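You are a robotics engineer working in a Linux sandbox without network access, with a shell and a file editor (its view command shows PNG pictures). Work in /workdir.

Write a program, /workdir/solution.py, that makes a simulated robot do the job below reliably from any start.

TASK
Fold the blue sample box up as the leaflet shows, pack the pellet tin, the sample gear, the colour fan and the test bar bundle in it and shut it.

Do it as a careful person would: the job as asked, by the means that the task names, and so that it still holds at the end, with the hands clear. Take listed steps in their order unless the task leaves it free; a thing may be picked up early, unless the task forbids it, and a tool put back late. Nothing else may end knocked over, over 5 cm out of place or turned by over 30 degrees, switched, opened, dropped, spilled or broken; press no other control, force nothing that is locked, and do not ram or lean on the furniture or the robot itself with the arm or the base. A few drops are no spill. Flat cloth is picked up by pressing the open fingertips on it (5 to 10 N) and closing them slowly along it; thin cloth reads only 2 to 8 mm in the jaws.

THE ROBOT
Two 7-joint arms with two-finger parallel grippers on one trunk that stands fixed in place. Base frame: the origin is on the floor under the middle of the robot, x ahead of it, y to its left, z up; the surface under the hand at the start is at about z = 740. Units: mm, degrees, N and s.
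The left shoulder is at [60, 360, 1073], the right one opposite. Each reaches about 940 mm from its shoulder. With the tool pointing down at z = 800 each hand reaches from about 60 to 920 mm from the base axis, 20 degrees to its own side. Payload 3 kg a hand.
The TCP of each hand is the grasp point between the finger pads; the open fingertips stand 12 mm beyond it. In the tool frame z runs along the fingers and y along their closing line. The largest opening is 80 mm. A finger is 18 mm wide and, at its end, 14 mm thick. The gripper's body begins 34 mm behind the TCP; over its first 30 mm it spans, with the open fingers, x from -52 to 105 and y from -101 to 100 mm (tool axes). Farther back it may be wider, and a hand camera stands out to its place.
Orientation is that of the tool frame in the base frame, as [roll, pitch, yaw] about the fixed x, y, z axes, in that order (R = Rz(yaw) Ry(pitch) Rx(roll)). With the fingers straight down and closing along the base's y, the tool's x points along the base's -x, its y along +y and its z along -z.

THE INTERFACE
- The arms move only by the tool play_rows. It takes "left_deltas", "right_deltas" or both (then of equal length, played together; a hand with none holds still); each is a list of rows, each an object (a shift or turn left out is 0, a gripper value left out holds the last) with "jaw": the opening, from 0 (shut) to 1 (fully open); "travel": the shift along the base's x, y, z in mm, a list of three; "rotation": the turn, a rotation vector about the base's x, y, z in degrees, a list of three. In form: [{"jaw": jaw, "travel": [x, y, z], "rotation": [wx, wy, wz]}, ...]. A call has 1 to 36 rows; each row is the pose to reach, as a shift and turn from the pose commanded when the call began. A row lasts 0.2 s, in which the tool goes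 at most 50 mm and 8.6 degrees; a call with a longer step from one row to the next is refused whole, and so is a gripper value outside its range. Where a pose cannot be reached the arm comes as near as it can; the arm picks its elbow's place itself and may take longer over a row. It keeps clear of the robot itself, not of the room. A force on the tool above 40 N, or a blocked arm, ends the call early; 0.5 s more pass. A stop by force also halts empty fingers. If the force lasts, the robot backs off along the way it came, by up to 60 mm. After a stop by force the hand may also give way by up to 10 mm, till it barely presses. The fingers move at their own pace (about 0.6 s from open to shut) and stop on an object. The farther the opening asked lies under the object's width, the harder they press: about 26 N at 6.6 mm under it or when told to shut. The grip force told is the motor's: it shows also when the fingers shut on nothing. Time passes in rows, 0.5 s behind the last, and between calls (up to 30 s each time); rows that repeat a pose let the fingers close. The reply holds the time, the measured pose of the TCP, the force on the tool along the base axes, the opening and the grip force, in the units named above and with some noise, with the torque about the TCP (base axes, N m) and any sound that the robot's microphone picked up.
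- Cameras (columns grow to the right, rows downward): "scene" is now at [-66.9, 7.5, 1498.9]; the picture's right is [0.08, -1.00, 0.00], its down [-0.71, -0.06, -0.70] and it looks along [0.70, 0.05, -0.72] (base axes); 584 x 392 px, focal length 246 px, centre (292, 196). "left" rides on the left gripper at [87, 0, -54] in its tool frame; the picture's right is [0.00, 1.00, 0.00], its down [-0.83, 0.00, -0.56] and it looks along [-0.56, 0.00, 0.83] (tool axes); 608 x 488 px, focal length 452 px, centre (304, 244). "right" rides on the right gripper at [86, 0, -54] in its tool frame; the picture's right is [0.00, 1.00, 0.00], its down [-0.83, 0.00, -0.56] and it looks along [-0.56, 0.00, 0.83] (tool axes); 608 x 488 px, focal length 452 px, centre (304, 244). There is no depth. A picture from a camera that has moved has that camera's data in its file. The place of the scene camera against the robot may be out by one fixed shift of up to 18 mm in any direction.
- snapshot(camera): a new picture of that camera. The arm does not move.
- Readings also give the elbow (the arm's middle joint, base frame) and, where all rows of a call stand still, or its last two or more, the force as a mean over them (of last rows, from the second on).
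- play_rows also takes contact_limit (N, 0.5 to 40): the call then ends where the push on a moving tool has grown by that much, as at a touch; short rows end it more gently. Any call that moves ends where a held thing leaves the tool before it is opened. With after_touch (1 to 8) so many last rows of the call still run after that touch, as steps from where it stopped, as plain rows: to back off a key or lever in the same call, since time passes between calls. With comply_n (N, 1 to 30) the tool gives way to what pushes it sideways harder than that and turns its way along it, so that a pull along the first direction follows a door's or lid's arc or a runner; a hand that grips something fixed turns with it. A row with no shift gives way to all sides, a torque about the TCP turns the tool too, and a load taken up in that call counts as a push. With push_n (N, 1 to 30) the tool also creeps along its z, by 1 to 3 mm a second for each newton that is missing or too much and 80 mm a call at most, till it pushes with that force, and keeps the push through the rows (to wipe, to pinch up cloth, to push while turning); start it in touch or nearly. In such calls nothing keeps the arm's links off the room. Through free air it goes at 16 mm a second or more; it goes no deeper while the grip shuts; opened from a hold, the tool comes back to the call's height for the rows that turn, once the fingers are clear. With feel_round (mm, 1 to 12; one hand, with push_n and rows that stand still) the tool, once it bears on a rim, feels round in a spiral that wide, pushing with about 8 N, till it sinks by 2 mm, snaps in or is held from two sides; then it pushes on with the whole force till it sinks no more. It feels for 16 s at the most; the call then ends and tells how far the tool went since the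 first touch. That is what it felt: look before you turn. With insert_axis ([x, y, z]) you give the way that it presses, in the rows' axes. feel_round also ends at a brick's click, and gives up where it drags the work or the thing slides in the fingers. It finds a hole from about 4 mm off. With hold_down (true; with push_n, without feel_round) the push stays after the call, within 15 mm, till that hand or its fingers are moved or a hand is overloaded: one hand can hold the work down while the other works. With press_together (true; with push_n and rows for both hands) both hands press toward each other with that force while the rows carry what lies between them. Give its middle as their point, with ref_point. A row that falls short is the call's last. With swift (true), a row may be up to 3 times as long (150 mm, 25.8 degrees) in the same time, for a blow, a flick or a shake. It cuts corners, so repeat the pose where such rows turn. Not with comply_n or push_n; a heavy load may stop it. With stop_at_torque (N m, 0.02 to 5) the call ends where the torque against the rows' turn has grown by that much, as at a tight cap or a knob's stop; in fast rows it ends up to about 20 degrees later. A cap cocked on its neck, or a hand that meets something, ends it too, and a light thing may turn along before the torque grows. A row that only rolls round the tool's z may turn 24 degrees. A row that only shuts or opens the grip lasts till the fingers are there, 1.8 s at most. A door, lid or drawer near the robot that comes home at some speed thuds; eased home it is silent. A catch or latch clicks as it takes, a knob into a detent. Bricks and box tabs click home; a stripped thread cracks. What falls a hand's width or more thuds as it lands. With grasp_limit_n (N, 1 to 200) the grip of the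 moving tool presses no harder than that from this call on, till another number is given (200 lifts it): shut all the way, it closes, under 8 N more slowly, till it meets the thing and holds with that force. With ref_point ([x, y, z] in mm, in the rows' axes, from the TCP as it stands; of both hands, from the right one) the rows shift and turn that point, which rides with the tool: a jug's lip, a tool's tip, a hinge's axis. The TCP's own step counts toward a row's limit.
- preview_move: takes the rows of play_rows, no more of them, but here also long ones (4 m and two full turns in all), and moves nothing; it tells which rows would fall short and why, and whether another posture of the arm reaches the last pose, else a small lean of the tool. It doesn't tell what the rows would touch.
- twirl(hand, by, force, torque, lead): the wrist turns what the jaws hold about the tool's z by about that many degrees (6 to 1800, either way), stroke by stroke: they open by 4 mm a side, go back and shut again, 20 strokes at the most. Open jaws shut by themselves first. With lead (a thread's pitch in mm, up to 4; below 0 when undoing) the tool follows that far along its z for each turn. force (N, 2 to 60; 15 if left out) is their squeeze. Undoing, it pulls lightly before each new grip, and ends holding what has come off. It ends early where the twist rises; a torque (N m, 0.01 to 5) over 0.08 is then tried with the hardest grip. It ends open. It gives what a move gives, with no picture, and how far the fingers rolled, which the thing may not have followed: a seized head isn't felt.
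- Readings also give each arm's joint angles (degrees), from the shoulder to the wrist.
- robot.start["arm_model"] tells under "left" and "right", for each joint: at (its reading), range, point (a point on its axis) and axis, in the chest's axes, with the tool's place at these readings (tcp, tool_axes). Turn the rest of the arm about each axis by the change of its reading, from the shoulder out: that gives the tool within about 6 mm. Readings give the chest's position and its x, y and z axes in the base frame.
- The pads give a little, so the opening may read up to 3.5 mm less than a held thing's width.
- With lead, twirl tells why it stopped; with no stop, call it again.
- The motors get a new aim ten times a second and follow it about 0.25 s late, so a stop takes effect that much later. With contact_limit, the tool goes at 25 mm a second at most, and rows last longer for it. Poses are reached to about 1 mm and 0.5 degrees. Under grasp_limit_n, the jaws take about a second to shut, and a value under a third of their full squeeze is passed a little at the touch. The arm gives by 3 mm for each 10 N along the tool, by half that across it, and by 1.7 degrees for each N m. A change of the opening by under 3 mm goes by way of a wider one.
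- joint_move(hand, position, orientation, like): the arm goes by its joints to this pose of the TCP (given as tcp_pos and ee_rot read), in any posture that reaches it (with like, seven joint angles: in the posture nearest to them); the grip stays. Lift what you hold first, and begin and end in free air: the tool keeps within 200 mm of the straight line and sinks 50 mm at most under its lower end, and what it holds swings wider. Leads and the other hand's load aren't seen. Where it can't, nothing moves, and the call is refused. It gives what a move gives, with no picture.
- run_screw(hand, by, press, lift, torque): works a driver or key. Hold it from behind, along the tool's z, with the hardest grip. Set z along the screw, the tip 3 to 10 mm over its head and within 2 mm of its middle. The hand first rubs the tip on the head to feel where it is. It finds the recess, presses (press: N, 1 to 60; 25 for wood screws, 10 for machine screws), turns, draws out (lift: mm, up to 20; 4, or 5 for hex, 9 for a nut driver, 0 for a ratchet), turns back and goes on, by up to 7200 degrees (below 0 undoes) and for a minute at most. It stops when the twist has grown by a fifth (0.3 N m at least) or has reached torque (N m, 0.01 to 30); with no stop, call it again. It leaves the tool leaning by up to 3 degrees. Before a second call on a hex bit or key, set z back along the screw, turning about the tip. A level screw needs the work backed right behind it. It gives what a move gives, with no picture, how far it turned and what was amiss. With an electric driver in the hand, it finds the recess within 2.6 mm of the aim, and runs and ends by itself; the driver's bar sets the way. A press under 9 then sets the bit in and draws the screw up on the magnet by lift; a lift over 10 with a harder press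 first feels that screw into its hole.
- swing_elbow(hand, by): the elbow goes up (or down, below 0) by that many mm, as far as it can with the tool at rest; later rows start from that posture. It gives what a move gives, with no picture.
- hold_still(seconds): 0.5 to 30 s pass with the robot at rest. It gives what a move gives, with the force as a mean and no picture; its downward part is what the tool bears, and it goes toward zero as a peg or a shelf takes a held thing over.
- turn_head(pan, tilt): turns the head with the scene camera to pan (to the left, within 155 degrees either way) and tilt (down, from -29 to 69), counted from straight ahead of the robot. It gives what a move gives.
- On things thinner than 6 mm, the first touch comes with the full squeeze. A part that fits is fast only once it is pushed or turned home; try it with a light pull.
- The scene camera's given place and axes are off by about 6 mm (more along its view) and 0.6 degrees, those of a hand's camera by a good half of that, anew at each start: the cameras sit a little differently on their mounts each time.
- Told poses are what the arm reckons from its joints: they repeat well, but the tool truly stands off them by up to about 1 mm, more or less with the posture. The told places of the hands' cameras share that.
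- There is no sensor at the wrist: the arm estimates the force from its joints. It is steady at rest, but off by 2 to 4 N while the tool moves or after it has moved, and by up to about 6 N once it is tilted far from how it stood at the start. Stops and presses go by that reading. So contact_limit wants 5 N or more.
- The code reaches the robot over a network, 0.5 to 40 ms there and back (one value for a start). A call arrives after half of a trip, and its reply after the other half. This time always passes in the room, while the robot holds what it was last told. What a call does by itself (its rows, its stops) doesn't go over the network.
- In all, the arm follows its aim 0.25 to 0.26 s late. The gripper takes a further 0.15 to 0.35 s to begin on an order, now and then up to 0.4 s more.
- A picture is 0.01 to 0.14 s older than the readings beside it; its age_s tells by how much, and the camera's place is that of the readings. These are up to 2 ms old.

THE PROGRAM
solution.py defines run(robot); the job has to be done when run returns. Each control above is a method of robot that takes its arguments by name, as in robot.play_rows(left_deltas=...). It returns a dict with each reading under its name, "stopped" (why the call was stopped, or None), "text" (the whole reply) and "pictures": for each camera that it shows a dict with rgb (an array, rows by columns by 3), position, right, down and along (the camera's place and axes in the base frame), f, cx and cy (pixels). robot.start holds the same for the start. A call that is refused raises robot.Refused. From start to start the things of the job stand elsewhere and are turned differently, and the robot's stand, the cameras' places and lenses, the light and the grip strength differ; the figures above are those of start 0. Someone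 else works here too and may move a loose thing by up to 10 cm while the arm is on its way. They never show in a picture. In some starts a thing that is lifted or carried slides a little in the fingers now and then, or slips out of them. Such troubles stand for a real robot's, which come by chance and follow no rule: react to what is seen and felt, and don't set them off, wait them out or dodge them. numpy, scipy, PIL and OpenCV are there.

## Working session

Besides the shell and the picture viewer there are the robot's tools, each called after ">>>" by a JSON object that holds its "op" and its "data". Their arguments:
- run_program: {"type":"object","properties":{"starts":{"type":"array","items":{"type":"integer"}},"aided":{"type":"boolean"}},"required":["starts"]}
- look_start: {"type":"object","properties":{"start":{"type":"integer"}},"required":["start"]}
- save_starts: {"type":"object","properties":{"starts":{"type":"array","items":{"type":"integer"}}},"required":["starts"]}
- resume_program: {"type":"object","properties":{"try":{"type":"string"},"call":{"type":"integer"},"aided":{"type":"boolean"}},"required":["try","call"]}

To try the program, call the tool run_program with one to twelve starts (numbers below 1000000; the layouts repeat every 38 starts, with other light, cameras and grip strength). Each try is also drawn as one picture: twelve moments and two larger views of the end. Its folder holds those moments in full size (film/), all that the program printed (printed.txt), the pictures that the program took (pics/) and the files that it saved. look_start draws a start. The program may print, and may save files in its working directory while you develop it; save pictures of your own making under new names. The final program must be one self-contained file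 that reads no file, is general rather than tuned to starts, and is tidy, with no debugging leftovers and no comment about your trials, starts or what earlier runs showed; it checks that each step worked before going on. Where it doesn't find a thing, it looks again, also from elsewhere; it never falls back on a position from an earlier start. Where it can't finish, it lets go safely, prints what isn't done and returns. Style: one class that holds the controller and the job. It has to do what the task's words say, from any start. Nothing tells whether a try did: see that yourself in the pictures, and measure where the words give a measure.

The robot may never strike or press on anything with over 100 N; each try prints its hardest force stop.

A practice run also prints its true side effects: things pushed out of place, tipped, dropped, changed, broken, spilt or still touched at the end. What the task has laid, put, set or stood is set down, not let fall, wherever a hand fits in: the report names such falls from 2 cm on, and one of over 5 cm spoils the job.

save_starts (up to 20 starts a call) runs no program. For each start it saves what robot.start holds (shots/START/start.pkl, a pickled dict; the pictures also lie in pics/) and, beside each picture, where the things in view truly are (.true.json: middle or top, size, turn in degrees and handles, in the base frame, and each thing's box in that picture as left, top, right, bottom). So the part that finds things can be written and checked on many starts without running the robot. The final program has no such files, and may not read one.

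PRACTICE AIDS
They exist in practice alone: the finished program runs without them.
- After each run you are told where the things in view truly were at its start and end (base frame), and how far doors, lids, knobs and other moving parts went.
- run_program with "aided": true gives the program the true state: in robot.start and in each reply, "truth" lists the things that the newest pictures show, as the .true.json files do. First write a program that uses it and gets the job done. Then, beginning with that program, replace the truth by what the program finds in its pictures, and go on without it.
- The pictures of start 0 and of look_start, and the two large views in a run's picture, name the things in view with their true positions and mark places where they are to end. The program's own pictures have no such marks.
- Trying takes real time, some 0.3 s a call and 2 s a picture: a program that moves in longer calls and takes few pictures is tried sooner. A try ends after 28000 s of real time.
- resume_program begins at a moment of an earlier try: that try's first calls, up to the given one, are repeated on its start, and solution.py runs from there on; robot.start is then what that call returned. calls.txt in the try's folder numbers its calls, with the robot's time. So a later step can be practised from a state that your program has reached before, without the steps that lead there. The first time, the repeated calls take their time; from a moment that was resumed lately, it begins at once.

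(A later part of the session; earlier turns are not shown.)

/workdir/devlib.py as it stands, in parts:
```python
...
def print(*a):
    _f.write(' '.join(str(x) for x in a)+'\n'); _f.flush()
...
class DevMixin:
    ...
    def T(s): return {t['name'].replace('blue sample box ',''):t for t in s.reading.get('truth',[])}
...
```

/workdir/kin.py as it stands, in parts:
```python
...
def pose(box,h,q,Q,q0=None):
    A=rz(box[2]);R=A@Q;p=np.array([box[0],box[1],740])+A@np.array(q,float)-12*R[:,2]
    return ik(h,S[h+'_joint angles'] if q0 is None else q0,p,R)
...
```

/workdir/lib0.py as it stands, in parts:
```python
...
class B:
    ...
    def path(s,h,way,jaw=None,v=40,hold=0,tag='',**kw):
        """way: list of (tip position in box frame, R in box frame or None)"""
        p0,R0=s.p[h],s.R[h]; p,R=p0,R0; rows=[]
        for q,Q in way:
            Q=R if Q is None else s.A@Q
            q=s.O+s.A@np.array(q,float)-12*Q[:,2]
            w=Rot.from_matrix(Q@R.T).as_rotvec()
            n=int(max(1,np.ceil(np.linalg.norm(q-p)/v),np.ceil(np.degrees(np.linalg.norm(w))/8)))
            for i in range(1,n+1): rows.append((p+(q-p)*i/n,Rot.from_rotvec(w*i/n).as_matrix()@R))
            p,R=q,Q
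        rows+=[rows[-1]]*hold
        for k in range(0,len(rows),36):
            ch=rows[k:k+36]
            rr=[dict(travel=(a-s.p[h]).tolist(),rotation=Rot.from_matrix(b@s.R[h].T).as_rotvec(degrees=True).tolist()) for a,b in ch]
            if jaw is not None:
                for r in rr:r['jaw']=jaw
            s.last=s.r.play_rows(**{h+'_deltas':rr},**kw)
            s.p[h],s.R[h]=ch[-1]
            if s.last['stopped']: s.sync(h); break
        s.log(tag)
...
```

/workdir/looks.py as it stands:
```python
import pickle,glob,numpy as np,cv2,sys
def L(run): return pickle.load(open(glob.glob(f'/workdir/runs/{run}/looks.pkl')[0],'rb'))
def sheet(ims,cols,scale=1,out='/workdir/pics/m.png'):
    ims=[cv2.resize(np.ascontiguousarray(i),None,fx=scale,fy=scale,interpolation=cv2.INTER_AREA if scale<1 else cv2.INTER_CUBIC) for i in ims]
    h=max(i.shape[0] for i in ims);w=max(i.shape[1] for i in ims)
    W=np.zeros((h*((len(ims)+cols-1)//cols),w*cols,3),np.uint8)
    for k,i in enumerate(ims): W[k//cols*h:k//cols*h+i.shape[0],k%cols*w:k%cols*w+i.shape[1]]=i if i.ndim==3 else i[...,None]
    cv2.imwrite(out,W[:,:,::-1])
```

View /workdir/pics/m.png

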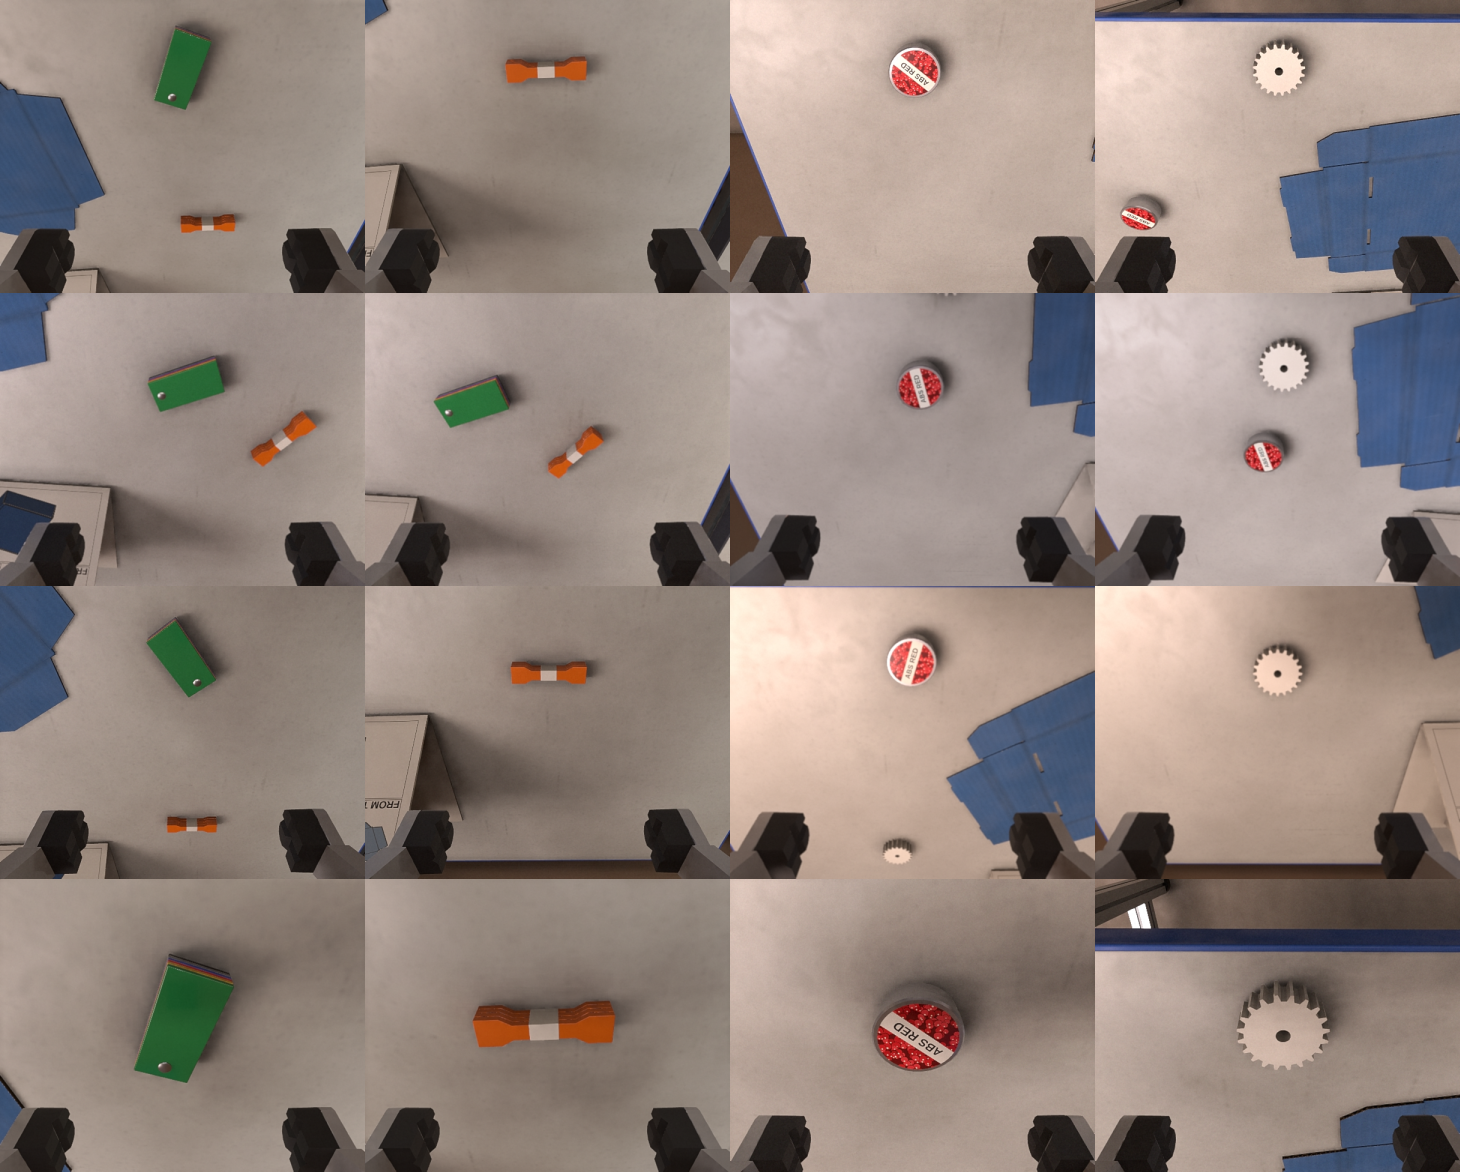

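```bash
mkdir -p /workdir/src && cd /workdir/src && cat > a_head.py <<'EOF'
"""Folds the blue sample box, packs the four samples in it and shuts it.

Places are given in the box's frame: u runs across the blank, away from the robot, v along it toward
the lid, z up from the table. A hand's place is that of the middle between its fingertips.
"""
import re
from itertools import product

import cv2
import numpy as np
from scipy.optimize import least_squares
from scipy.spatial.transform import Rotation

HANDS = ("left", "right")
CAMERAS = ("left", "right", "scene")
SIDE = {"left": 1, "right": -1}
SHOULDER = {"left": np.array([60.0, 360.0]), "right": np.array([60.0, -360.0])}
TABLE = 740.0
TIP = 12.0
UP = np.array([0.0, 0.0, 1.0])

# Panel: parent, outward direction in the flat blank, the crease's distance from the floor's middle,
# and the outline as (distance from the crease, one end, other end).
PANELS = {
    "floor": (None, (0, 1), -86.5, [(0, -91.5, 91.5), (173, -91.5, 91.5)]),
    "far side": ("floor", (1, 0), 91.5, [(0, -83.3, 83.3), (51.5, -83.3, 83.3)]),
    "near side": ("floor", (-1, 0), 91.5, [(0, -83.3, 83.3), (51.5, -83.3, 83.3)]),
    "far front ear": ("far side", (0, -1), 83.3, [(0, 94.5, 141), (38.7, 94.5, 141), (58.2, 94.5, 131)]),
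    "far back ear": ("far side", (0, 1), 83.3, [(0, 94.5, 141), (38.7, 94.5, 141), (58.2, 94.5, 131)]),
    "near front ear": ("near side", (0, -1), 83.3, [(0, -141, -94.5), (38.7, -141, -94.5), (58.2, -131, -94.5)]),
    "near back ear": ("near side", (0, 1), 83.3, [(0, -141, -94.5), (38.7, -141, -94.5), (58.2, -131, -94.5)]),
    "front wall": ("floor", (0, -1), 86.5, [(0, -91.5, 91.5), (50.9, -91.5, 91.5)]),
    "wall top": ("front wall", (0, -1), 137.4, [(0, -88.5, 88.5), (6.8, -88.5, 88.5)]),
    "inner wall": ("wall top", (0, -1), 144.2, [(0, -88.5, 88.5), (47.8, -86, 86)]),
    "back wall": ("floor", (0, 1), 86.5, [(0, -91.5, 91.5), (51.2, -91.5, 91.5)]),
    "lid": ("back wall", (0, 1), 137.7, [(0, -87, 87), (163, -87, 87)]),
    "far wing": ("lid", (1, 0), 87, [(0, 145, 293), (15, 151, 287.3), (29, 169, 282), (42, 191, 277)]),
    "near wing": ("lid", (-1, 0), 87, [(0, 145, 293), (15, 151, 287.3), (29, 169, 282), (42, 191, 277)]),
    "flap": ("lid", (0, 1), 300.7, [(0, -82, 82), (42.3, -70, 70)]),
}


def cos(angle):
    return np.cos(np.radians(angle))


def sin(angle):
    return np.sin(np.radians(angle))


def turn(x=0.0, y=0.0, z=0.0):
    return Rotation.from_rotvec([x, y, z], degrees=True).as_matrix()


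def stance(yaw=0.0, lean_u=0.0, lean_v=0.0):
    """Axes of a hand that points down. At yaw 0 its camera faces the robot's side; a lean tips its top that way."""
    return turn(-lean_v, lean_u) @ turn(z=yaw) @ np.diag([-1.0, 1.0, -1.0])


def placed(points, pose):
    """Base coordinates of points on a thing that lies on the table at pose (x, y, yaw)."""
    return np.asarray(points, float) @ turn(z=pose[2]).T + [pose[0], pose[1], TABLE]


def within(points, pose):
    return (np.asarray(points, float) - [pose[0], pose[1], TABLE]) @ turn(z=pose[2])


def shape(angles):
    """Corners of both faces of each panel, for these crease angles."""
    frames, faces = {None: (np.eye(3), 1.5 * UP)}, {}
    for name, (parent, out, crease, outline) in PANELS.items():
        out, along = np.array([*out, 0.0]), np.abs([out[1], out[0], 0.0])
        axes, shift = frames[parent]
        fold = turn(angles[name] * out[1], -angles[name] * out[0])
        axes, shift = frames[name] = axes @ fold, shift + crease * axes @ (out - fold @ out)
        ring = np.array([(d, a) for d, a, _ in outline] + [(d, b) for d, _, b in outline[::-1]])
        middle = ((ring + [crease, 0]) @ [out, along]) @ axes.T + shift
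        faces[name] = np.array([middle + 1.5 * axes[:, 2], middle - 1.5 * axes[:, 2]])
    return faces


def sample(image, pixels):
    """The image's values at an array (rows, columns, 2) of pixel places; zero outside it."""
    pixels = pixels.astype(np.float32)
    return cv2.remap(image, pixels[..., 0], pixels[..., 1], cv2.INTER_LINEAR)


EOF
cat > d_vision.py <<'EOF'
    # Seeing the box

    def develop(self, camera, picture):
        """A picture with its colours balanced on the grey table, and with the blue card marked."""
        rgb = cv2.GaussianBlur(picture["rgb"].astype(np.float32), (0, 0), 0.6) + 1
        grey = rgb[(rgb.min(2) > 0.68 * rgb.max(2)) & (rgb.min(2) > 70) & (rgb.max(2) < 250)]
        if len(grey) > 0.1 * rgb[..., 0].size:
            self.white[camera] = np.median(grey / grey.mean(1, keepdims=True), axis=0)
        rgb /= self.white[camera]
        red, green, blue = cv2.split(cv2.GaussianBlur(rgb, (0, 0), 0.7))
        card = np.clip(((blue - red) / (blue + red + 12) - 0.08) / 0.14, 0, 1)
        card *= np.clip(((green - red) / (np.abs(blue - red) + 1) - 0.15) / 0.1, 0, 1)
        axes = np.array([picture["right"], picture["down"], picture["along"]]).T
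        return dict(picture, camera=camera, rgb=rgb, card=card, axes=axes, pale=rgb[..., 0] - 0.5 * rgb[..., 2])

    def project(self, view, points):
        mount = self.mounts[view["camera"]]
        seen = ((points - view["position"]) @ view["axes"] - mount[:3]) @ turn(*mount[3:])
        return seen[..., :2] / np.maximum(seen[..., 2:], 20) * view["f"] + [view["cx"] - 0.5, view["cy"] - 0.5]

    def silhouette(self, view, faces):
        mask = np.zeros(view["card"].shape, np.uint8)
        for corners in faces.values():
            pixels = self.project(view, placed(corners, self.pose)).reshape(-1, 2)
            cv2.fillConvexPoly(mask, cv2.convexHull(np.int32(16 * pixels)), 1, cv2.LINE_8, 4)
        return mask

    def rim(self, view, reach):
        """Pairs points on the box's expected outline with the nearest card edge in the picture.

        Gives for each its weights on the corners, its normal and the edge's offset, and the share found.
        """
        faces = shape(self.angles)
        corners = placed(np.concatenate([f.reshape(-1, 3) for f in faces.values()]), self.pose)
        pixels, unit = self.project(view, corners), np.eye(len(corners))
        weights, normals, first = [], [], 0
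        for count in (f.shape[1] for f in faces.values()):
            middle = pixels[first:first + count].mean(0)
            for ends in first + np.c_[np.arange(count), np.roll(np.arange(count), -1)]:
                run = pixels[ends[1]] - pixels[ends[0]]
                length = np.linalg.norm(run) + 1e-6
                normal = np.array([run[1], -run[0]]) / length
                normal *= np.sign(normal @ (pixels[ends[0]] - middle))
                ends = ends + count * ((pixels[ends + count] - pixels[ends]).sum(0) @ normal > 0)
                parts = np.linspace(0, 1, 2 + min(int(length / 7), 24))[1:-1, None]
                weights.append((1 - parts) * unit[ends[0]] + parts * unit[ends[1]])
                normals.append(np.tile(normal, (len(parts), 1)))
            first += 2 * count
        weights, normals = np.concatenate(weights), np.concatenate(normals)
        points, steps = weights @ pixels, np.arange(-reach - 3, reach + 3.1, 0.25)
        lines = points[:, None] + steps[:, None] * normals[:, None]
        free = ~sample(self.silhouette(view, faces), lines[:, steps > 1.6]).any(1)
        free &= ((lines > 1) & (lines < np.array(view["card"].shape[::-1]) - 2)).all((1, 2))
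        pale, card = sample(view["pale"], lines), sample(view["card"], lines)
        rise = cv2.GaussianBlur(pale[:, 16:-8] - pale[:, 8:-16], (9, 1), 2)
        rise *= (np.maximum(card[:, :-24], card[:, 6:-18]) > 0.3) & (card[:, 24:] < 0.3) & (pale[:, 24:] > 24)
        best = rise.argmax(1)
        found = free & (rise.max(1) > 12) & (best > 0) & (best < rise.shape[1] - 1)
        offsets = (points * normals).sum(1) + steps[12 + best]
        return weights[found], normals[found], offsets[found], found.sum() / max(free.sum(), 1)

    def fit(self, views, creases=(), calibrate=False, reaches=(16, 8, 4, 3)):
        """Refines the box's pose, these crease angles and, if asked, the cameras' mounts on the card's outline."""
        cameras = CAMERAS if calibrate else ()
        doubt = np.ravel([np.repeat([6.0, 0.5] if camera == "scene" else [2.5, 0.3], 3) for camera in cameras])
        expected = np.array([self.angles[name] for name in creases])

        def misfit(values, rims):
            self.pose, angles, mounts = np.split(values, [3, 3 + len(creases)])
            self.angles.update(zip(creases, angles))
            self.mounts.update(zip(cameras, mounts.reshape(-1, 6)))
            corners = placed(np.concatenate([f.reshape(-1, 3) for f in shape(self.angles).values()]), self.pose)
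            off = np.concatenate([(weights @ self.project(view, corners) * normals).sum(1) - offsets
                                  for view, (weights, normals, offsets, _) in zip(views, rims)])
            return np.r_[np.sign(off) * np.sqrt(np.log1p((off / slack) ** 2)), (angles - expected) / 8, mounts / doubt]

        for reach in reaches:
            slack = reach / 4
            rims = [self.rim(view, reach / 2 if view["camera"] == "scene" else reach) for view in views]
            start = np.concatenate([self.pose, [self.angles[n] for n in creases], *[self.mounts[c] for c in cameras]])
            misfit(least_squares(misfit, start, args=(rims,), method="lm", ftol=1e-4).x, rims)
        return min(self.rim(view, 2.5)[3] for view in views if view["camera"] != "scene")

EOF
cd .. && cat > off.py <<'EOF'
from looks import *
import time
np.set_printoptions(precision=2,suppress=True,linewidth=200)
exec(open('/workdir/src/a_head.py').read()+'class V:\n'+''.join(open(f).read() for f in sorted(glob.glob('/workdir/src/[de]_*.py'))))
def new():
    s=V(); s.white={c:np.ones(3) for c in CAMERAS}; s.mounts={c:np.zeros(6) for c in CAMERAS}; s.angles=dict.fromkeys(PANELS,0.); return s
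PIV={'left side':(-91.5,0),'right side':(91.5,0),'front wall':(0,-86.5),'back wall':(0,86.5)}
def tpose(T):
    b=T['blue sample box']; A=[(0,0)];B=[b['centre'][:2]]
    for k,p in PIV.items():
        if k in T: A.append(p);B.append(T[k]['pivot'][:2])
    a=np.radians(b['yaw']);ev=np.array([-np.sin(a),np.cos(a)])
    for k in('lid','lid flap','inner wall','wall top'):
        if k in T:
            for w in('pivot','centre'): B.append(T[k][w][:2]);A.append((0,(np.array(B[-1])-B[0])@ev))
    if len(A)<3: return np.r_[B[0],b['yaw']]
    A=np.array(A,float);B=np.array(B);a0=A-A.mean(0);b0=B-B.mean(0)
    yaw=np.degrees(np.arctan2((a0[:,0]*b0[:,1]-a0[:,1]*b0[:,0]).sum(),(a0*b0).sum()))
    return np.r_[B.mean(0)-turn(z=yaw)[:2,:2]@A.mean(0),yaw]
def views(s,x): return [s.develop(c,p) for c,p in x['pics'].items()]
def draw(s,v,reach=3):
    im=np.clip(v['rgb']*1.2,0,255).astype(np.uint8)
    F=shape(s.angles)
    for f in F.values(): cv2.polylines(im,[np.int32(16*s.project(v,placed(f[0],s.pose)))],True,(255,255,0),1,cv2.LINE_AA,4)
    w,n,o,q=s.rim(v,reach); p=w@s.project(v,placed(np.concatenate([f.reshape(-1,3) for f in F.values()]),s.pose))
    for a in p+n*(o-(p*n).sum(1))[:,None]: cv2.circle(im,tuple(np.int32(16*a)),24,(255,0,0),-1,cv2.LINE_AA,4)
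    return im
EOF
cat > t1.py <<'EOF'
from off import *
for r in (15,5,11,16):
    l=L(f'055_start{r}'); i=[x['tag'] for x in l].index('cal'); tp=tpose(l[i]['truth'])
    for use in ((1,i-1),(1,i-1,i)):
        s=new(); s.pose=tp+[5,-4,1]
        vs=sum([views(s,l[k]) for k in use],[]); t=time.time()
        q=s.fit(vs,calibrate=True,reaches=(24,12,6,3,3))
        print(r,use,s.pose-tp,round(q,2),round(time.time()-t,1),*s.mounts.values())
    if r==15:
        S=2.6;v,u=np.meshgrid(np.arange(355,-205,-1/S),np.arange(155,-155,-1/S));P=placed(np.stack([u,v,0*u+3],-1),s.pose)
        a,b=[sample(x['rgb'],s.project(x,P)) for x in vs[3:5]]
        im=np.clip(np.where((v>70)[...,None],a*1.5,b*1.2),0,255).astype(np.uint8)
        for f in shape(s.angles).values(): cv2.polylines(im,[np.int32(16*S*np.c_[355-f[0][:,1],155-f[0][:,0]])],True,(255,0,0),1,cv2.LINE_AA,4)
        sheet([im],1)
EOF
python t1.py
```

```text
15 (1, 10) [0.71 0.59 0.1 ] 0.9 0.8 [ 2.83 -2.21  2.29 -0.13 -0.38  0.05] [-5.64  2.21  6.27  0.15  0.6  -0.06] [-5.    1.73  2.28  0.85 -0.61 -0.12]
15 (1, 10, 11) [ 0.39 -1.04  0.02] 0.84 1.0 [ 4.68 -0.03  3.8   0.05 -0.73  0.06] [-3.54 -0.69  5.46 -0.08  0.36 -0.12] [-4.54  2.02  2.01  0.85 -0.55 -0.07]
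5 (1, 7) [ 0.28  1.05 -0.03] 0.94 0.7 [-0.55 -3.93 -2.58 -0.1   0.15  0.11] [-3.08  2.58 -5.63  0.26 -0.32 -0.19] [ 2.66  2.15  7.79 -0.41  0.35 -0.22]
5 (1, 7, 8) [-0.32  0.2   0.02] 0.89 0.8 [-1.02 -1.81 -2.3   0.09  0.12  0.09] [-2.45  0.84 -6.3   0.06 -0.32 -0.28] [ 3.05  2.46  7.28 -0.42  0.34 -0.27]
11 (1, 8) [2.84 1.6  0.1 ] 0.73 0.8 [-0.08 -3.24 -6.08 -0.41  0.1   0.14] [ 0.25  3.87 -2.49  0.31  0.04 -0.26] [ 4.63  5.9   3.57  0.26  0.21 -0.19]
11 (1, 8, 9) [2.82 1.28 0.3 ] 0.69 1.1 [-1.58 -1.67 -6.31 -0.23  0.26 -0.02] [-1.7   3.43 -2.89  0.27  0.32 -0.36] [ 5.27  6.14  3.39  0.27  0.19 -0.31]
16 (1, 9) [ 0.57  1.05 -0.04] 0.77 0.6 [ 1.85 -3.33  3.05 -0.46 -0.1   0.14] [-4.25  6.   -8.69  0.44  0.32  0.08] [-6.88  9.93  1.55 -0.07  0.27 -0.36]
16 (1, 9, 10) [ 0.6  -1.09 -0.16] 0.78 1.0 [ 5.26  0.37  3.85 -0.13 -0.65  0.18] [ -1.99   2.61 -10.23   0.18   0.02   0.05] [-6.19 10.16  1.18 -0.07  0.36 -0.28]
```

View /workdir/pics/m.png

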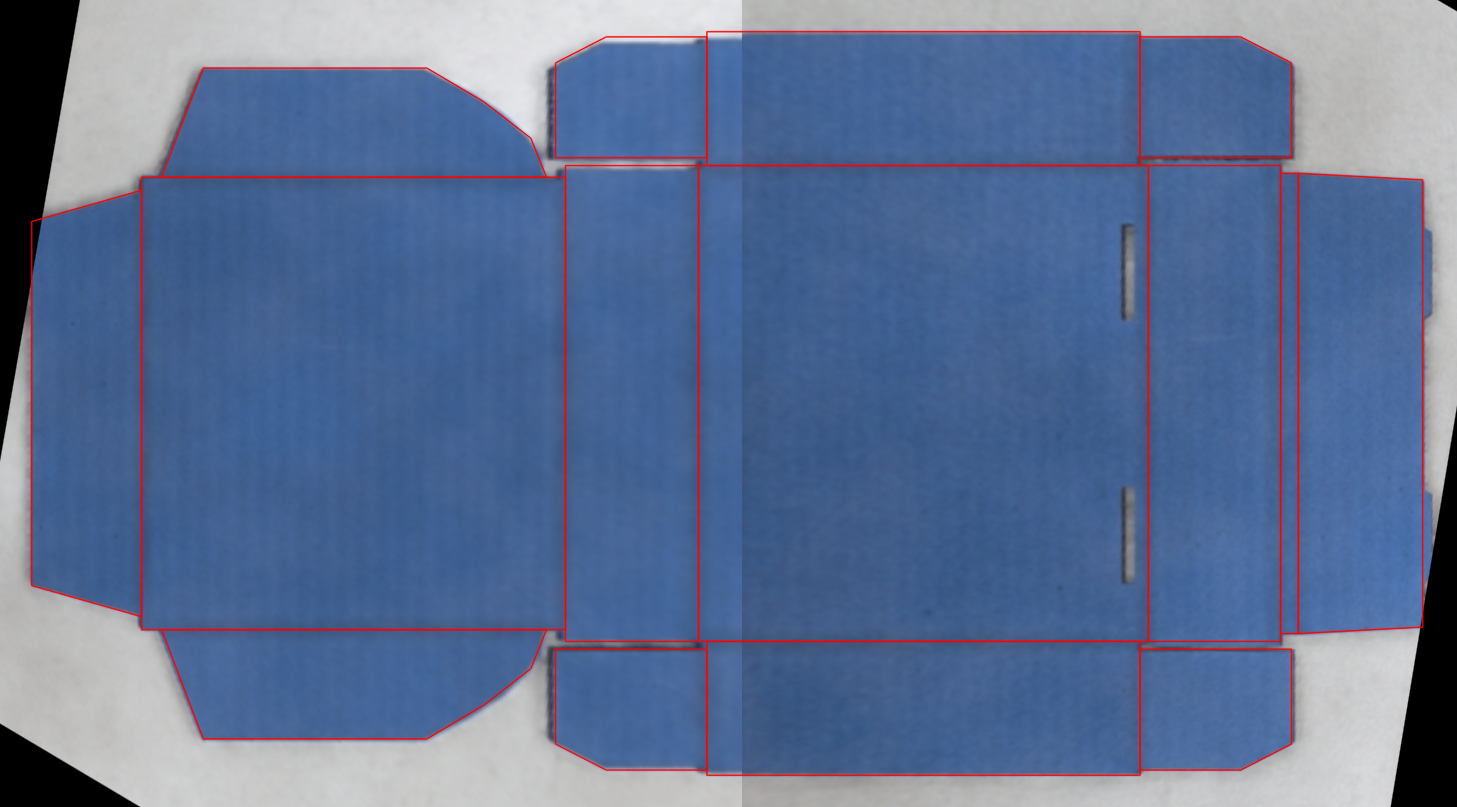

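```bash
cd /workdir && cat > t2.py <<'EOF'
from off import *
for r in (15,5,11,16):
    l=L(f'055_start{r}'); i=[x['tag'] for x in l].index('cal'); tp=tpose(l[i]['truth'])
    s=new(); s.pose=tp.copy()
    vs=sum([views(s,l[k]) for k in (1,i-1,i)],[])
    s.fit(vs,calibrate=True,reaches=(24,12,6,3,3))
    vs=[v for v in vs if v['camera']!='scene']
    rims=[s.rim(v,6) for v in vs]
    C0=np.concatenate([f.reshape(-1,3) for f in shape(s.angles).values()])
    for name,m in (('base',[0,0,0,0]),('bias',[0,0,1,0]),('k1',[0,1,0,0]),('f+k1+b',[1,1,1,0]),('pose+b',[0,0,1,1]),('all',[1,1,1,1])):
        def res(x,raw=False):
            C=placed(C0,x[:3]);o=[]
            for k,(v,(w,n,off,_)) in enumerate(zip(vs,rims)):
                p=x[3:12] if v['camera']=='left' else x[12:21]
                e=x[21+6*k:27+6*k]*m[3]
                q=((C-v['position'])@v['axes']-p[:3]-e[:3])@turn(*(p[3:6]+e[3:])); q=q[:,:2]/np.maximum(q[:,2:],20); q=w@q
                q=q*(1+m[0]*p[6]/100+m[1]*p[7]/100*(q**2).sum(1,keepdims=True))*v['f']+[v['cx']-.5,v['cy']-.5]
                o.append((q*n).sum(1)-off+m[2]*p[8])
            if raw: return o
            o=np.concatenate(o); return np.r_[np.sign(o)*np.sqrt(np.log1p((o/.7)**2)),x[3:21]/np.tile([4,4,4,.4,.4,.4,2,5,1],2),x[21:]/np.tile([.7,.7,.7,.15,.15,.15],len(vs))]
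        x=least_squares(res,np.r_[s.pose,s.mounts['left'],0,0,0,s.mounts['right'],0,0,0,np.zeros(6*len(vs))],method='lm',ftol=1e-6).x
        print(r,name.ljust(7),x[:3]-tp,np.array([np.median(np.abs(o)) for o in res(x,True)]),x[3:12],x[12:21])
EOF
python t2.py
```

```text
15 base    [ 0.18 -1.13  0.11] [0.32 0.27 0.65 0.28 0.35 0.21] [ 3.79  0.95  4.05  0.28 -0.58 -0.24  0.    0.    0.  ] [-3.59 -1.07  5.41 -0.13  0.39 -0.19  0.    0.    0.  ]
15 bias    [ 0.22 -1.16  0.07] [0.32 0.24 0.64 0.27 0.39 0.21] [ 3.81  0.62  3.24  0.19 -0.55 -0.18  0.    0.    0.38] [-3.49 -0.99  5.45 -0.11  0.37 -0.16  0.    0.   -0.04]
15 k1      [ 0.27 -1.04  0.06] [0.31 0.29 0.59 0.27 0.37 0.24] [ 4.3   0.52  6.16  0.15 -0.63 -0.06  0.   -2.92  0.  ] [-3.62 -0.88  5.34 -0.1   0.39 -0.16  0.    0.15  0.  ]
15 f+k1+b  [ 0.22 -1.32  0.08] [0.36 0.26 0.44 0.32 0.37 0.19] [ 3.39  0.07  9.83  0.08 -0.48 -0.09 -1.72 -2.38  0.75] [-3.69 -0.97  4.36 -0.11  0.4  -0.16  0.31  0.26 -0.14]
15 pose+b  [ 0.49 -1.71  0.16] [0.26 0.16 0.49 0.34 0.31 0.11] [ 1.85 -1.84  2.99 -0.15 -0.35 -0.2   0.    0.    0.25] [-4.13 -0.23  4.64 -0.03  0.36 -0.21  0.    0.    0.07]
15 all     [ 0.68 -1.03  0.17] [0.29 0.14 0.45 0.22 0.28 0.13] [ 2.08 -1.8   7.19 -0.14 -0.29 -0.15 -0.78 -2.52  0.43] [-4.33  0.73  6.99  0.06  0.4  -0.22 -0.94  0.72  0.28]
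5 base    [-0.4   0.06  0.02] [0.31 0.75 0.48 0.22 0.57 0.29] [-1.09 -1.59 -2.14  0.11  0.12  0.08  0.    0.    0.  ] [-2.47  0.81 -6.43  0.06 -0.31 -0.28  0.    0.    0.  ]
5 bias    [-0.54 -0.01 -0.  ] [0.4  0.08 0.61 0.22 0.39 0.3 ] [-0.91 -1.32 -1.65  0.15  0.06  0.11  0.    0.   -0.27] [-1.88  0.71 -5.09  0.08 -0.37 -0.29  0.    0.   -0.68]
5 k1      [-0.44 -0.    0.02] [0.3  0.79 0.52 0.2  0.42 0.38] [-0.49 -1.16  0.38  0.18  0.08  0.02  0.   -2.91  0.  ] [-2.56  0.71 -6.71  0.06 -0.29 -0.28  0.    0.35  0.  ]
5 f+k1+b  [-0.66 -0.35 -0.01] [0.36 0.23 0.45 0.24 0.28 0.24] [-0.7  -1.16  3.25  0.18  0.07  0.04 -0.99 -2.3   0.03] [-2.98  0.91 -8.7   0.12 -0.2  -0.24  0.97  0.98 -0.98]
5 pose+b  [ 0.45 -0.88  0.18] [0.46 0.15 0.44 0.33 0.3  0.1 ] [-1.38 -2.99 -1.33 -0.1   0.12 -0.14  0.    0.   -0.04] [-3.27  1.47 -6.09  0.1  -0.36 -0.45  0.    0.   -0.26]
5 all     [ 0.56 -0.17  0.19] [0.32 0.15 0.37 0.22 0.28 0.1 ] [-1.27 -2.82  3.11 -0.05  0.21 -0.13 -1.03 -2.05  0.33] [-3.44  2.54 -3.01  0.22 -0.34 -0.45 -1.17  0.72 -0.01]
11 base    [2.78 0.91 0.27] [0.43 0.3  0.73 0.27 0.54 0.24] [-1.36 -1.54 -5.7  -0.2   0.21 -0.06  0.    0.    0.  ] [-1.62  3.29 -3.15  0.29  0.32 -0.34  0.    0.    0.  ]
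11 bias    [2.84 0.21 0.14] [0.33 0.18 0.67 0.26 0.34 0.21] [ 0.5  -1.73 -6.99 -0.3   0.09 -0.06  0.    0.    0.94] [-0.93  2.88 -3.42  0.32  0.22 -0.24  0.    0.   -0.08]
11 k1      [2.8  1.04 0.28] [0.44 0.33 0.52 0.31 0.51 0.18] [-1.14 -1.4  -4.02 -0.15  0.21 -0.11  0.   -1.49  0.  ] [-1.92  3.8  -4.09  0.34  0.36 -0.32  0.    1.25  0.  ]
11 f+k1+b  [ 2.36 -0.9   0.18] [0.35 0.26 0.31 0.29 0.31 0.23] [-1.49 -2.79  3.77 -0.42  0.15 -0.1  -3.02  1.16  0.76] [-0.29  1.37 -4.23  0.24  0.18 -0.27  0.07  0.91 -0.32]
11 pose+b  [ 3.19 -0.8   0.3 ] [0.21 0.1  0.48 0.24 0.29 0.1 ] [-1.24 -3.9  -4.28 -0.52  0.08 -0.18  0.    0.    0.33] [ 0.13  1.18 -3.6   0.15  0.12 -0.39  0.    0.   -0.13]
11 all     [ 2.89 -0.32  0.4 ] [0.32 0.1  0.39 0.15 0.28 0.09] [-2.06 -2.98  0.51 -0.34  0.25 -0.26 -1.64  0.09  0.56] [-0.3   1.9  -1.5   0.23  0.19 -0.46 -0.88  0.89  0.06]
16 base    [ 0.68 -0.88 -0.11] [0.27 0.36 0.58 0.23 0.45 0.58] [ 4.64  0.05  3.59 -0.16 -0.56  0.15  0.    0.    0.  ] [ -2.48   2.66 -10.17   0.16   0.07   0.02   0.     0.     0.  ]
16 bias    [ 0.65 -1.   -0.18] [0.33 0.32 0.53 0.22 0.4  0.51] [ 5.   -0.01  2.77 -0.22 -0.59  0.18  0.    0.    0.42] [ -1.6    2.44 -10.74   0.13  -0.04   0.04   0.     0.     0.21]
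16 k1      [ 1.23 -0.06  0.08] [0.28 1.1  0.48 0.29 0.37 0.48] [ 2.78 -1.78  5.83 -0.36 -0.26  0.06  0.   -2.96  0.  ] [-4.62  3.39 -9.07  0.17  0.28 -0.06  0.   -0.82  0.  ]
16 f+k1+b  [-0.02 -1.28 -0.05] [0.43 0.3  0.5  0.37 0.46 0.45] [ 2.4  -3.6   6.01 -0.57 -0.29  0.12 -1.05 -2.37  1.14] [ -1.49   1.77 -14.43   0.05   0.04  -0.06   0.94   0.19   0.29]
16 pose+b  [ 0.79 -1.61 -0.04] [0.2  0.3  0.64 0.34 0.27 0.15] [ 1.28 -2.14  3.71 -0.44 -0.2   0.07  0.    0.    0.21] [ -2.     3.63 -10.85   0.27   0.01  -0.01   0.     0.     0.21]
16 all     [ 1.14 -1.27 -0.14] [0.2  0.25 0.51 0.25 0.3  0.17] [ 1.28 -1.72  8.32 -0.43 -0.14  0.23 -0.69 -2.9   0.41] [ -1.98   4.01 -10.13   0.31   0.02   0.06  -0.51   1.29   0.27]
```

```bash
cd /workdir && cat > t3.py <<'EOF'
from off import *
from collections import defaultdict
E=defaultdict(lambda:defaultdict(list));ims=[]
for r in (15,5,11,16):
    l=L(f'055_start{r}'); i=[x['tag'] for x in l].index('cal'); tp=tpose(l[i]['truth'])
    s=new(); s.pose=tp.copy()
    vs=sum([views(s,l[k]) for k in (1,i-1,i)],[])
    s.fit(vs,calibrate=True,reaches=(24,12,6,3,3))
    vs=[v for v in vs if v['camera']!='scene']
    C0=np.concatenate([f.reshape(-1,3) for f in shape(s.angles).values()])
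    for k,v in enumerate(vs):
        w,n,off,_=s.rim(v,6); p=w@s.project(v,placed(C0,s.pose)); d=off-(p*n).sum(1)
        for wi,di in zip(w,d):
            a,b=C0[np.nonzero(wi)[0]]; m=(a+b)/2
            E[(round(m[1]),round(m[0]))][k].append(di)
    if r in(11,16): ims+=[draw(s,vs[2],6),draw(s,vs[4],6)]
for e in sorted(E): print(str(e).ljust(12),*[f'{np.median(E[e][k]):6.2f}' if len(E[e][k])>2 else '      ' for k in range(6)])
sheet(ims,2,1.2)
EOF
python t3.py
```

```text
(-192, 0)             0.75  -0.50   0.38          1.75
(-168, -87)           0.00   0.75   0.25          0.00
(-168, 87)     0.25  -0.25  -0.75   0.25          0.00
(-142, -113)         -0.25  -0.25   0.25          1.38
(-142, 113)    1.50  -0.50  -1.50   0.00          1.00
(-132, -136)         -0.25  -0.38   0.00          0.00
(-132, 136)    0.50  -0.50  -3.12   0.00          0.00
(-103, -141)         -0.25  -0.50   0.00         -0.25
(-103, 141)   -0.12  -0.25  -3.00  -0.25  -0.50  -0.25
(0, -143)     -1.25  -0.25  -0.75  -0.25  -2.00  -0.25
(0, 143)      -0.25  -0.25  -1.75  -0.25  -0.75  -0.25
(103, -141)   -1.25         -0.75   0.00  -2.00   0.00
(103, 141)    -0.25         -1.75  -0.25  -0.75  -0.25
(132, -136)   -1.12         -0.62   1.00  -0.25       
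(132, 136)    -0.25         -1.50   0.62  -0.75   0.50
(142, -113)   -0.12         -0.25   1.75   1.25       
(142, 113)    -0.12          0.50   1.25   0.25   0.75
(148, -94)                                -0.12       
(148, 94)                                             
(160, -109)    1.12          1.25   0.00   1.38       
(160, 109)     1.25          0.75   0.00   1.00       
(180, -122)    0.50          1.12   0.25   0.75       
(180, 122)     1.12          0.25   0.25   0.50       
(219, -87)                   0.50          0.75       
(219, 87)                    0.88          0.50       
(234, -129)   -0.25          0.75   1.25   0.00       
(234, 129)     0.50          0.00   0.75   0.25       
(280, -122)    0.50          0.75   2.25              
(280, 122)     0.25          0.25   1.50   0.75       
(285, -109)    0.25          1.00   2.25   2.00       
(285, 109)     0.50          0.75   1.62   1.00       
(290, -94)     0.50          1.50   2.00   2.25       
(290, 94)      0.50          1.25   1.50   1.00       
(322, -76)    -0.50         -0.25   1.25   0.00       
(322, 76)      0.25          0.00   1.00   0.00       
(343, 0)       0.00          0.00   1.25   0.50       
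```

View /workdir/pics/m.png

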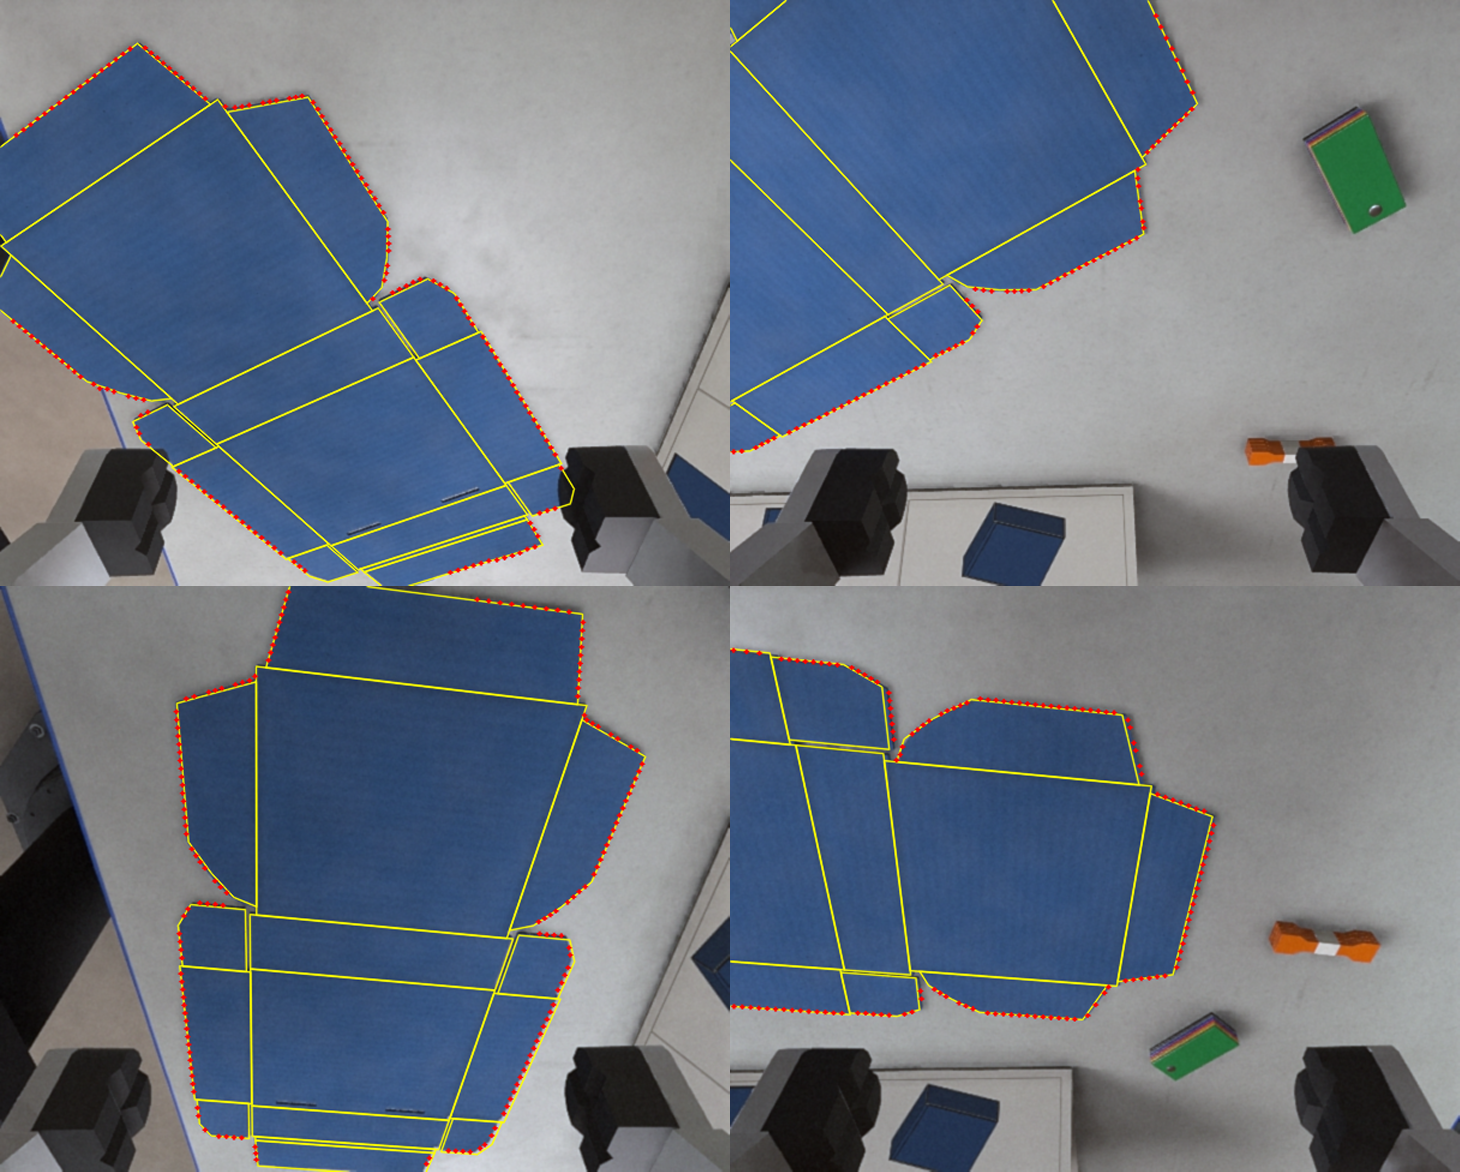

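```bash
cd /workdir && cat > t4.py <<'EOF'
from off import *
import off
def setp(g):
    sw,eo,el,ec,iw,ih,w0,w1,w2,w3,wf0,wf1,ww,fl,f0,f1=g
    P=off.PANELS
    for n,s in(('far',1),('near',-1)):
        P[n+' side']=(*P[n+' side'][:3],[(0,-83.3,83.3),(sw,-83.3,83.3)])
        for e in('front','back'):
            k=f'{n} {e} ear';P[k]=(*P[k][:3],[(d,*sorted((94.5*s,o*s))) for d,o in((0,eo),(38.7,eo),(el,ec))])
        P[n+' wing']=(*P[n+' wing'][:3],[(d,a,wf0+(wf1-wf0)*d/ww) for d,a in((0,w0),(15,w1),(29,w2),(ww,w3))])
    P['inner wall']=(*P['inner wall'][:3],[(0,-88.5,88.5),(iw,-ih,ih)])
    P['flap']=(*P['flap'][:3],[(0,-f0,f0),(fl,-f1,f1)])
g0=np.array([51.5,141,58.2,131,47.8,86,145,151,169,191,293,277,42,42.3,82,70]);g=g0.copy()
for it in range(2):
    D=[];x0=[]
    for r in (15,5,11,16):
        l=L(f'055_start{r}'); i=[x['tag'] for x in l].index('cal'); tp=tpose(l[i]['truth'])
        s=new(); s.pose=tp.copy()
        vs=sum([views(s,l[k]) for k in (1,i-1,i)],[])
        s.fit(vs,calibrate=True,reaches=(24,12,6,3,3))
        vs=[v for v in vs if v['camera']!='scene']
        D.append((s,vs,[s.rim(v,5) for v in vs],tp)); x0.append(np.r_[s.pose,s.mounts['left'],s.mounts['right']])
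    def res(x):
        setp(x[:16]);C0=np.concatenate([f.reshape(-1,3) for f in shape(s.angles).values()]);o=[];pr=[(x[:16]-g0)/3]
        for (S,vs,rims,tp),y in zip(D,x[17:].reshape(4,-1)):
            C=placed(C0,y[:3]);S.mounts.update(left=y[3:9],right=y[9:15])
            o+=[(w@S.project(v,C)*n).sum(1)-of+x[16] for v,(w,n,of,_) in zip(vs,rims)]
            pr+=[y[3:]/np.tile(np.repeat([3,.3],3),2)]
        o=np.concatenate(o);res.m=np.median(np.abs(o));return np.concatenate([np.sign(o)*np.sqrt(np.log1p((o/.7)**2)),*pr])
    x=least_squares(res,np.concatenate([g,[0],*x0]),method='lm',ftol=1e-6).x;res(x);g=x[:16]
    print(g,x[16],res.m)
    for d,y in zip(D,x[17:].reshape(4,-1)): print(y[:3]-d[3],y[3:9],y[9:])
EOF
python t4.py
```

```text
[ 51.01 140.65  59.04 130.89  48.54  85.98 144.01 149.34 165.27 191.4  295.45 278.31  43.14  43.84  82.79  70.68] -0.31572686014035184 0.16485977276159475
[-0.05 -1.01 -0.05] [ 3.41  0.12  1.08  0.1  -0.47  0.13] [-2.94 -1.24  6.25 -0.07  0.3  -0.05]
[-1.6  -1.17 -0.27] [-0.91 -0.45 -3.56  0.22  0.05  0.37] [ 0.19 -0.61 -6.17  0.15 -0.54 -0.06]
[1.98 0.36 0.11] [-0.62 -0.84 -7.73 -0.15  0.08  0.27] [-0.07  1.4  -2.31  0.19  0.12 -0.22]
[ 0.03 -0.5  -0.11] [ 1.96 -1.23  1.5  -0.23 -0.19  0.2 ] [-1.55  2.14 -9.11  0.18  0.06  0.03]
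[ 51.13 140.75  59.17 130.99  48.72  86.12 144.13 149.53 165.12 191.48 295.67 278.43  43.25  44.03  82.89  70.78] -0.37214242514433693 0.17731772524787914
[-0.09 -1.08 -0.07] [ 3.44  0.05  0.92  0.09 -0.47  0.15] [-2.79 -1.31  6.02 -0.07  0.28 -0.04]
[-1.75 -1.38 -0.3 ] [-0.8  -0.28 -3.64  0.24  0.03  0.39] [ 0.7  -0.93 -6.44  0.14 -0.59 -0.05]
[1.93 0.15 0.09] [-0.57 -0.72 -7.79 -0.14  0.07  0.28] [-0.01  1.14 -2.6   0.19  0.12 -0.21]
[ 0.02 -0.56 -0.12] [ 2.04 -1.26  1.36 -0.23 -0.19  0.2 ] [-1.38  2.09 -9.33  0.18  0.03  0.03]
```

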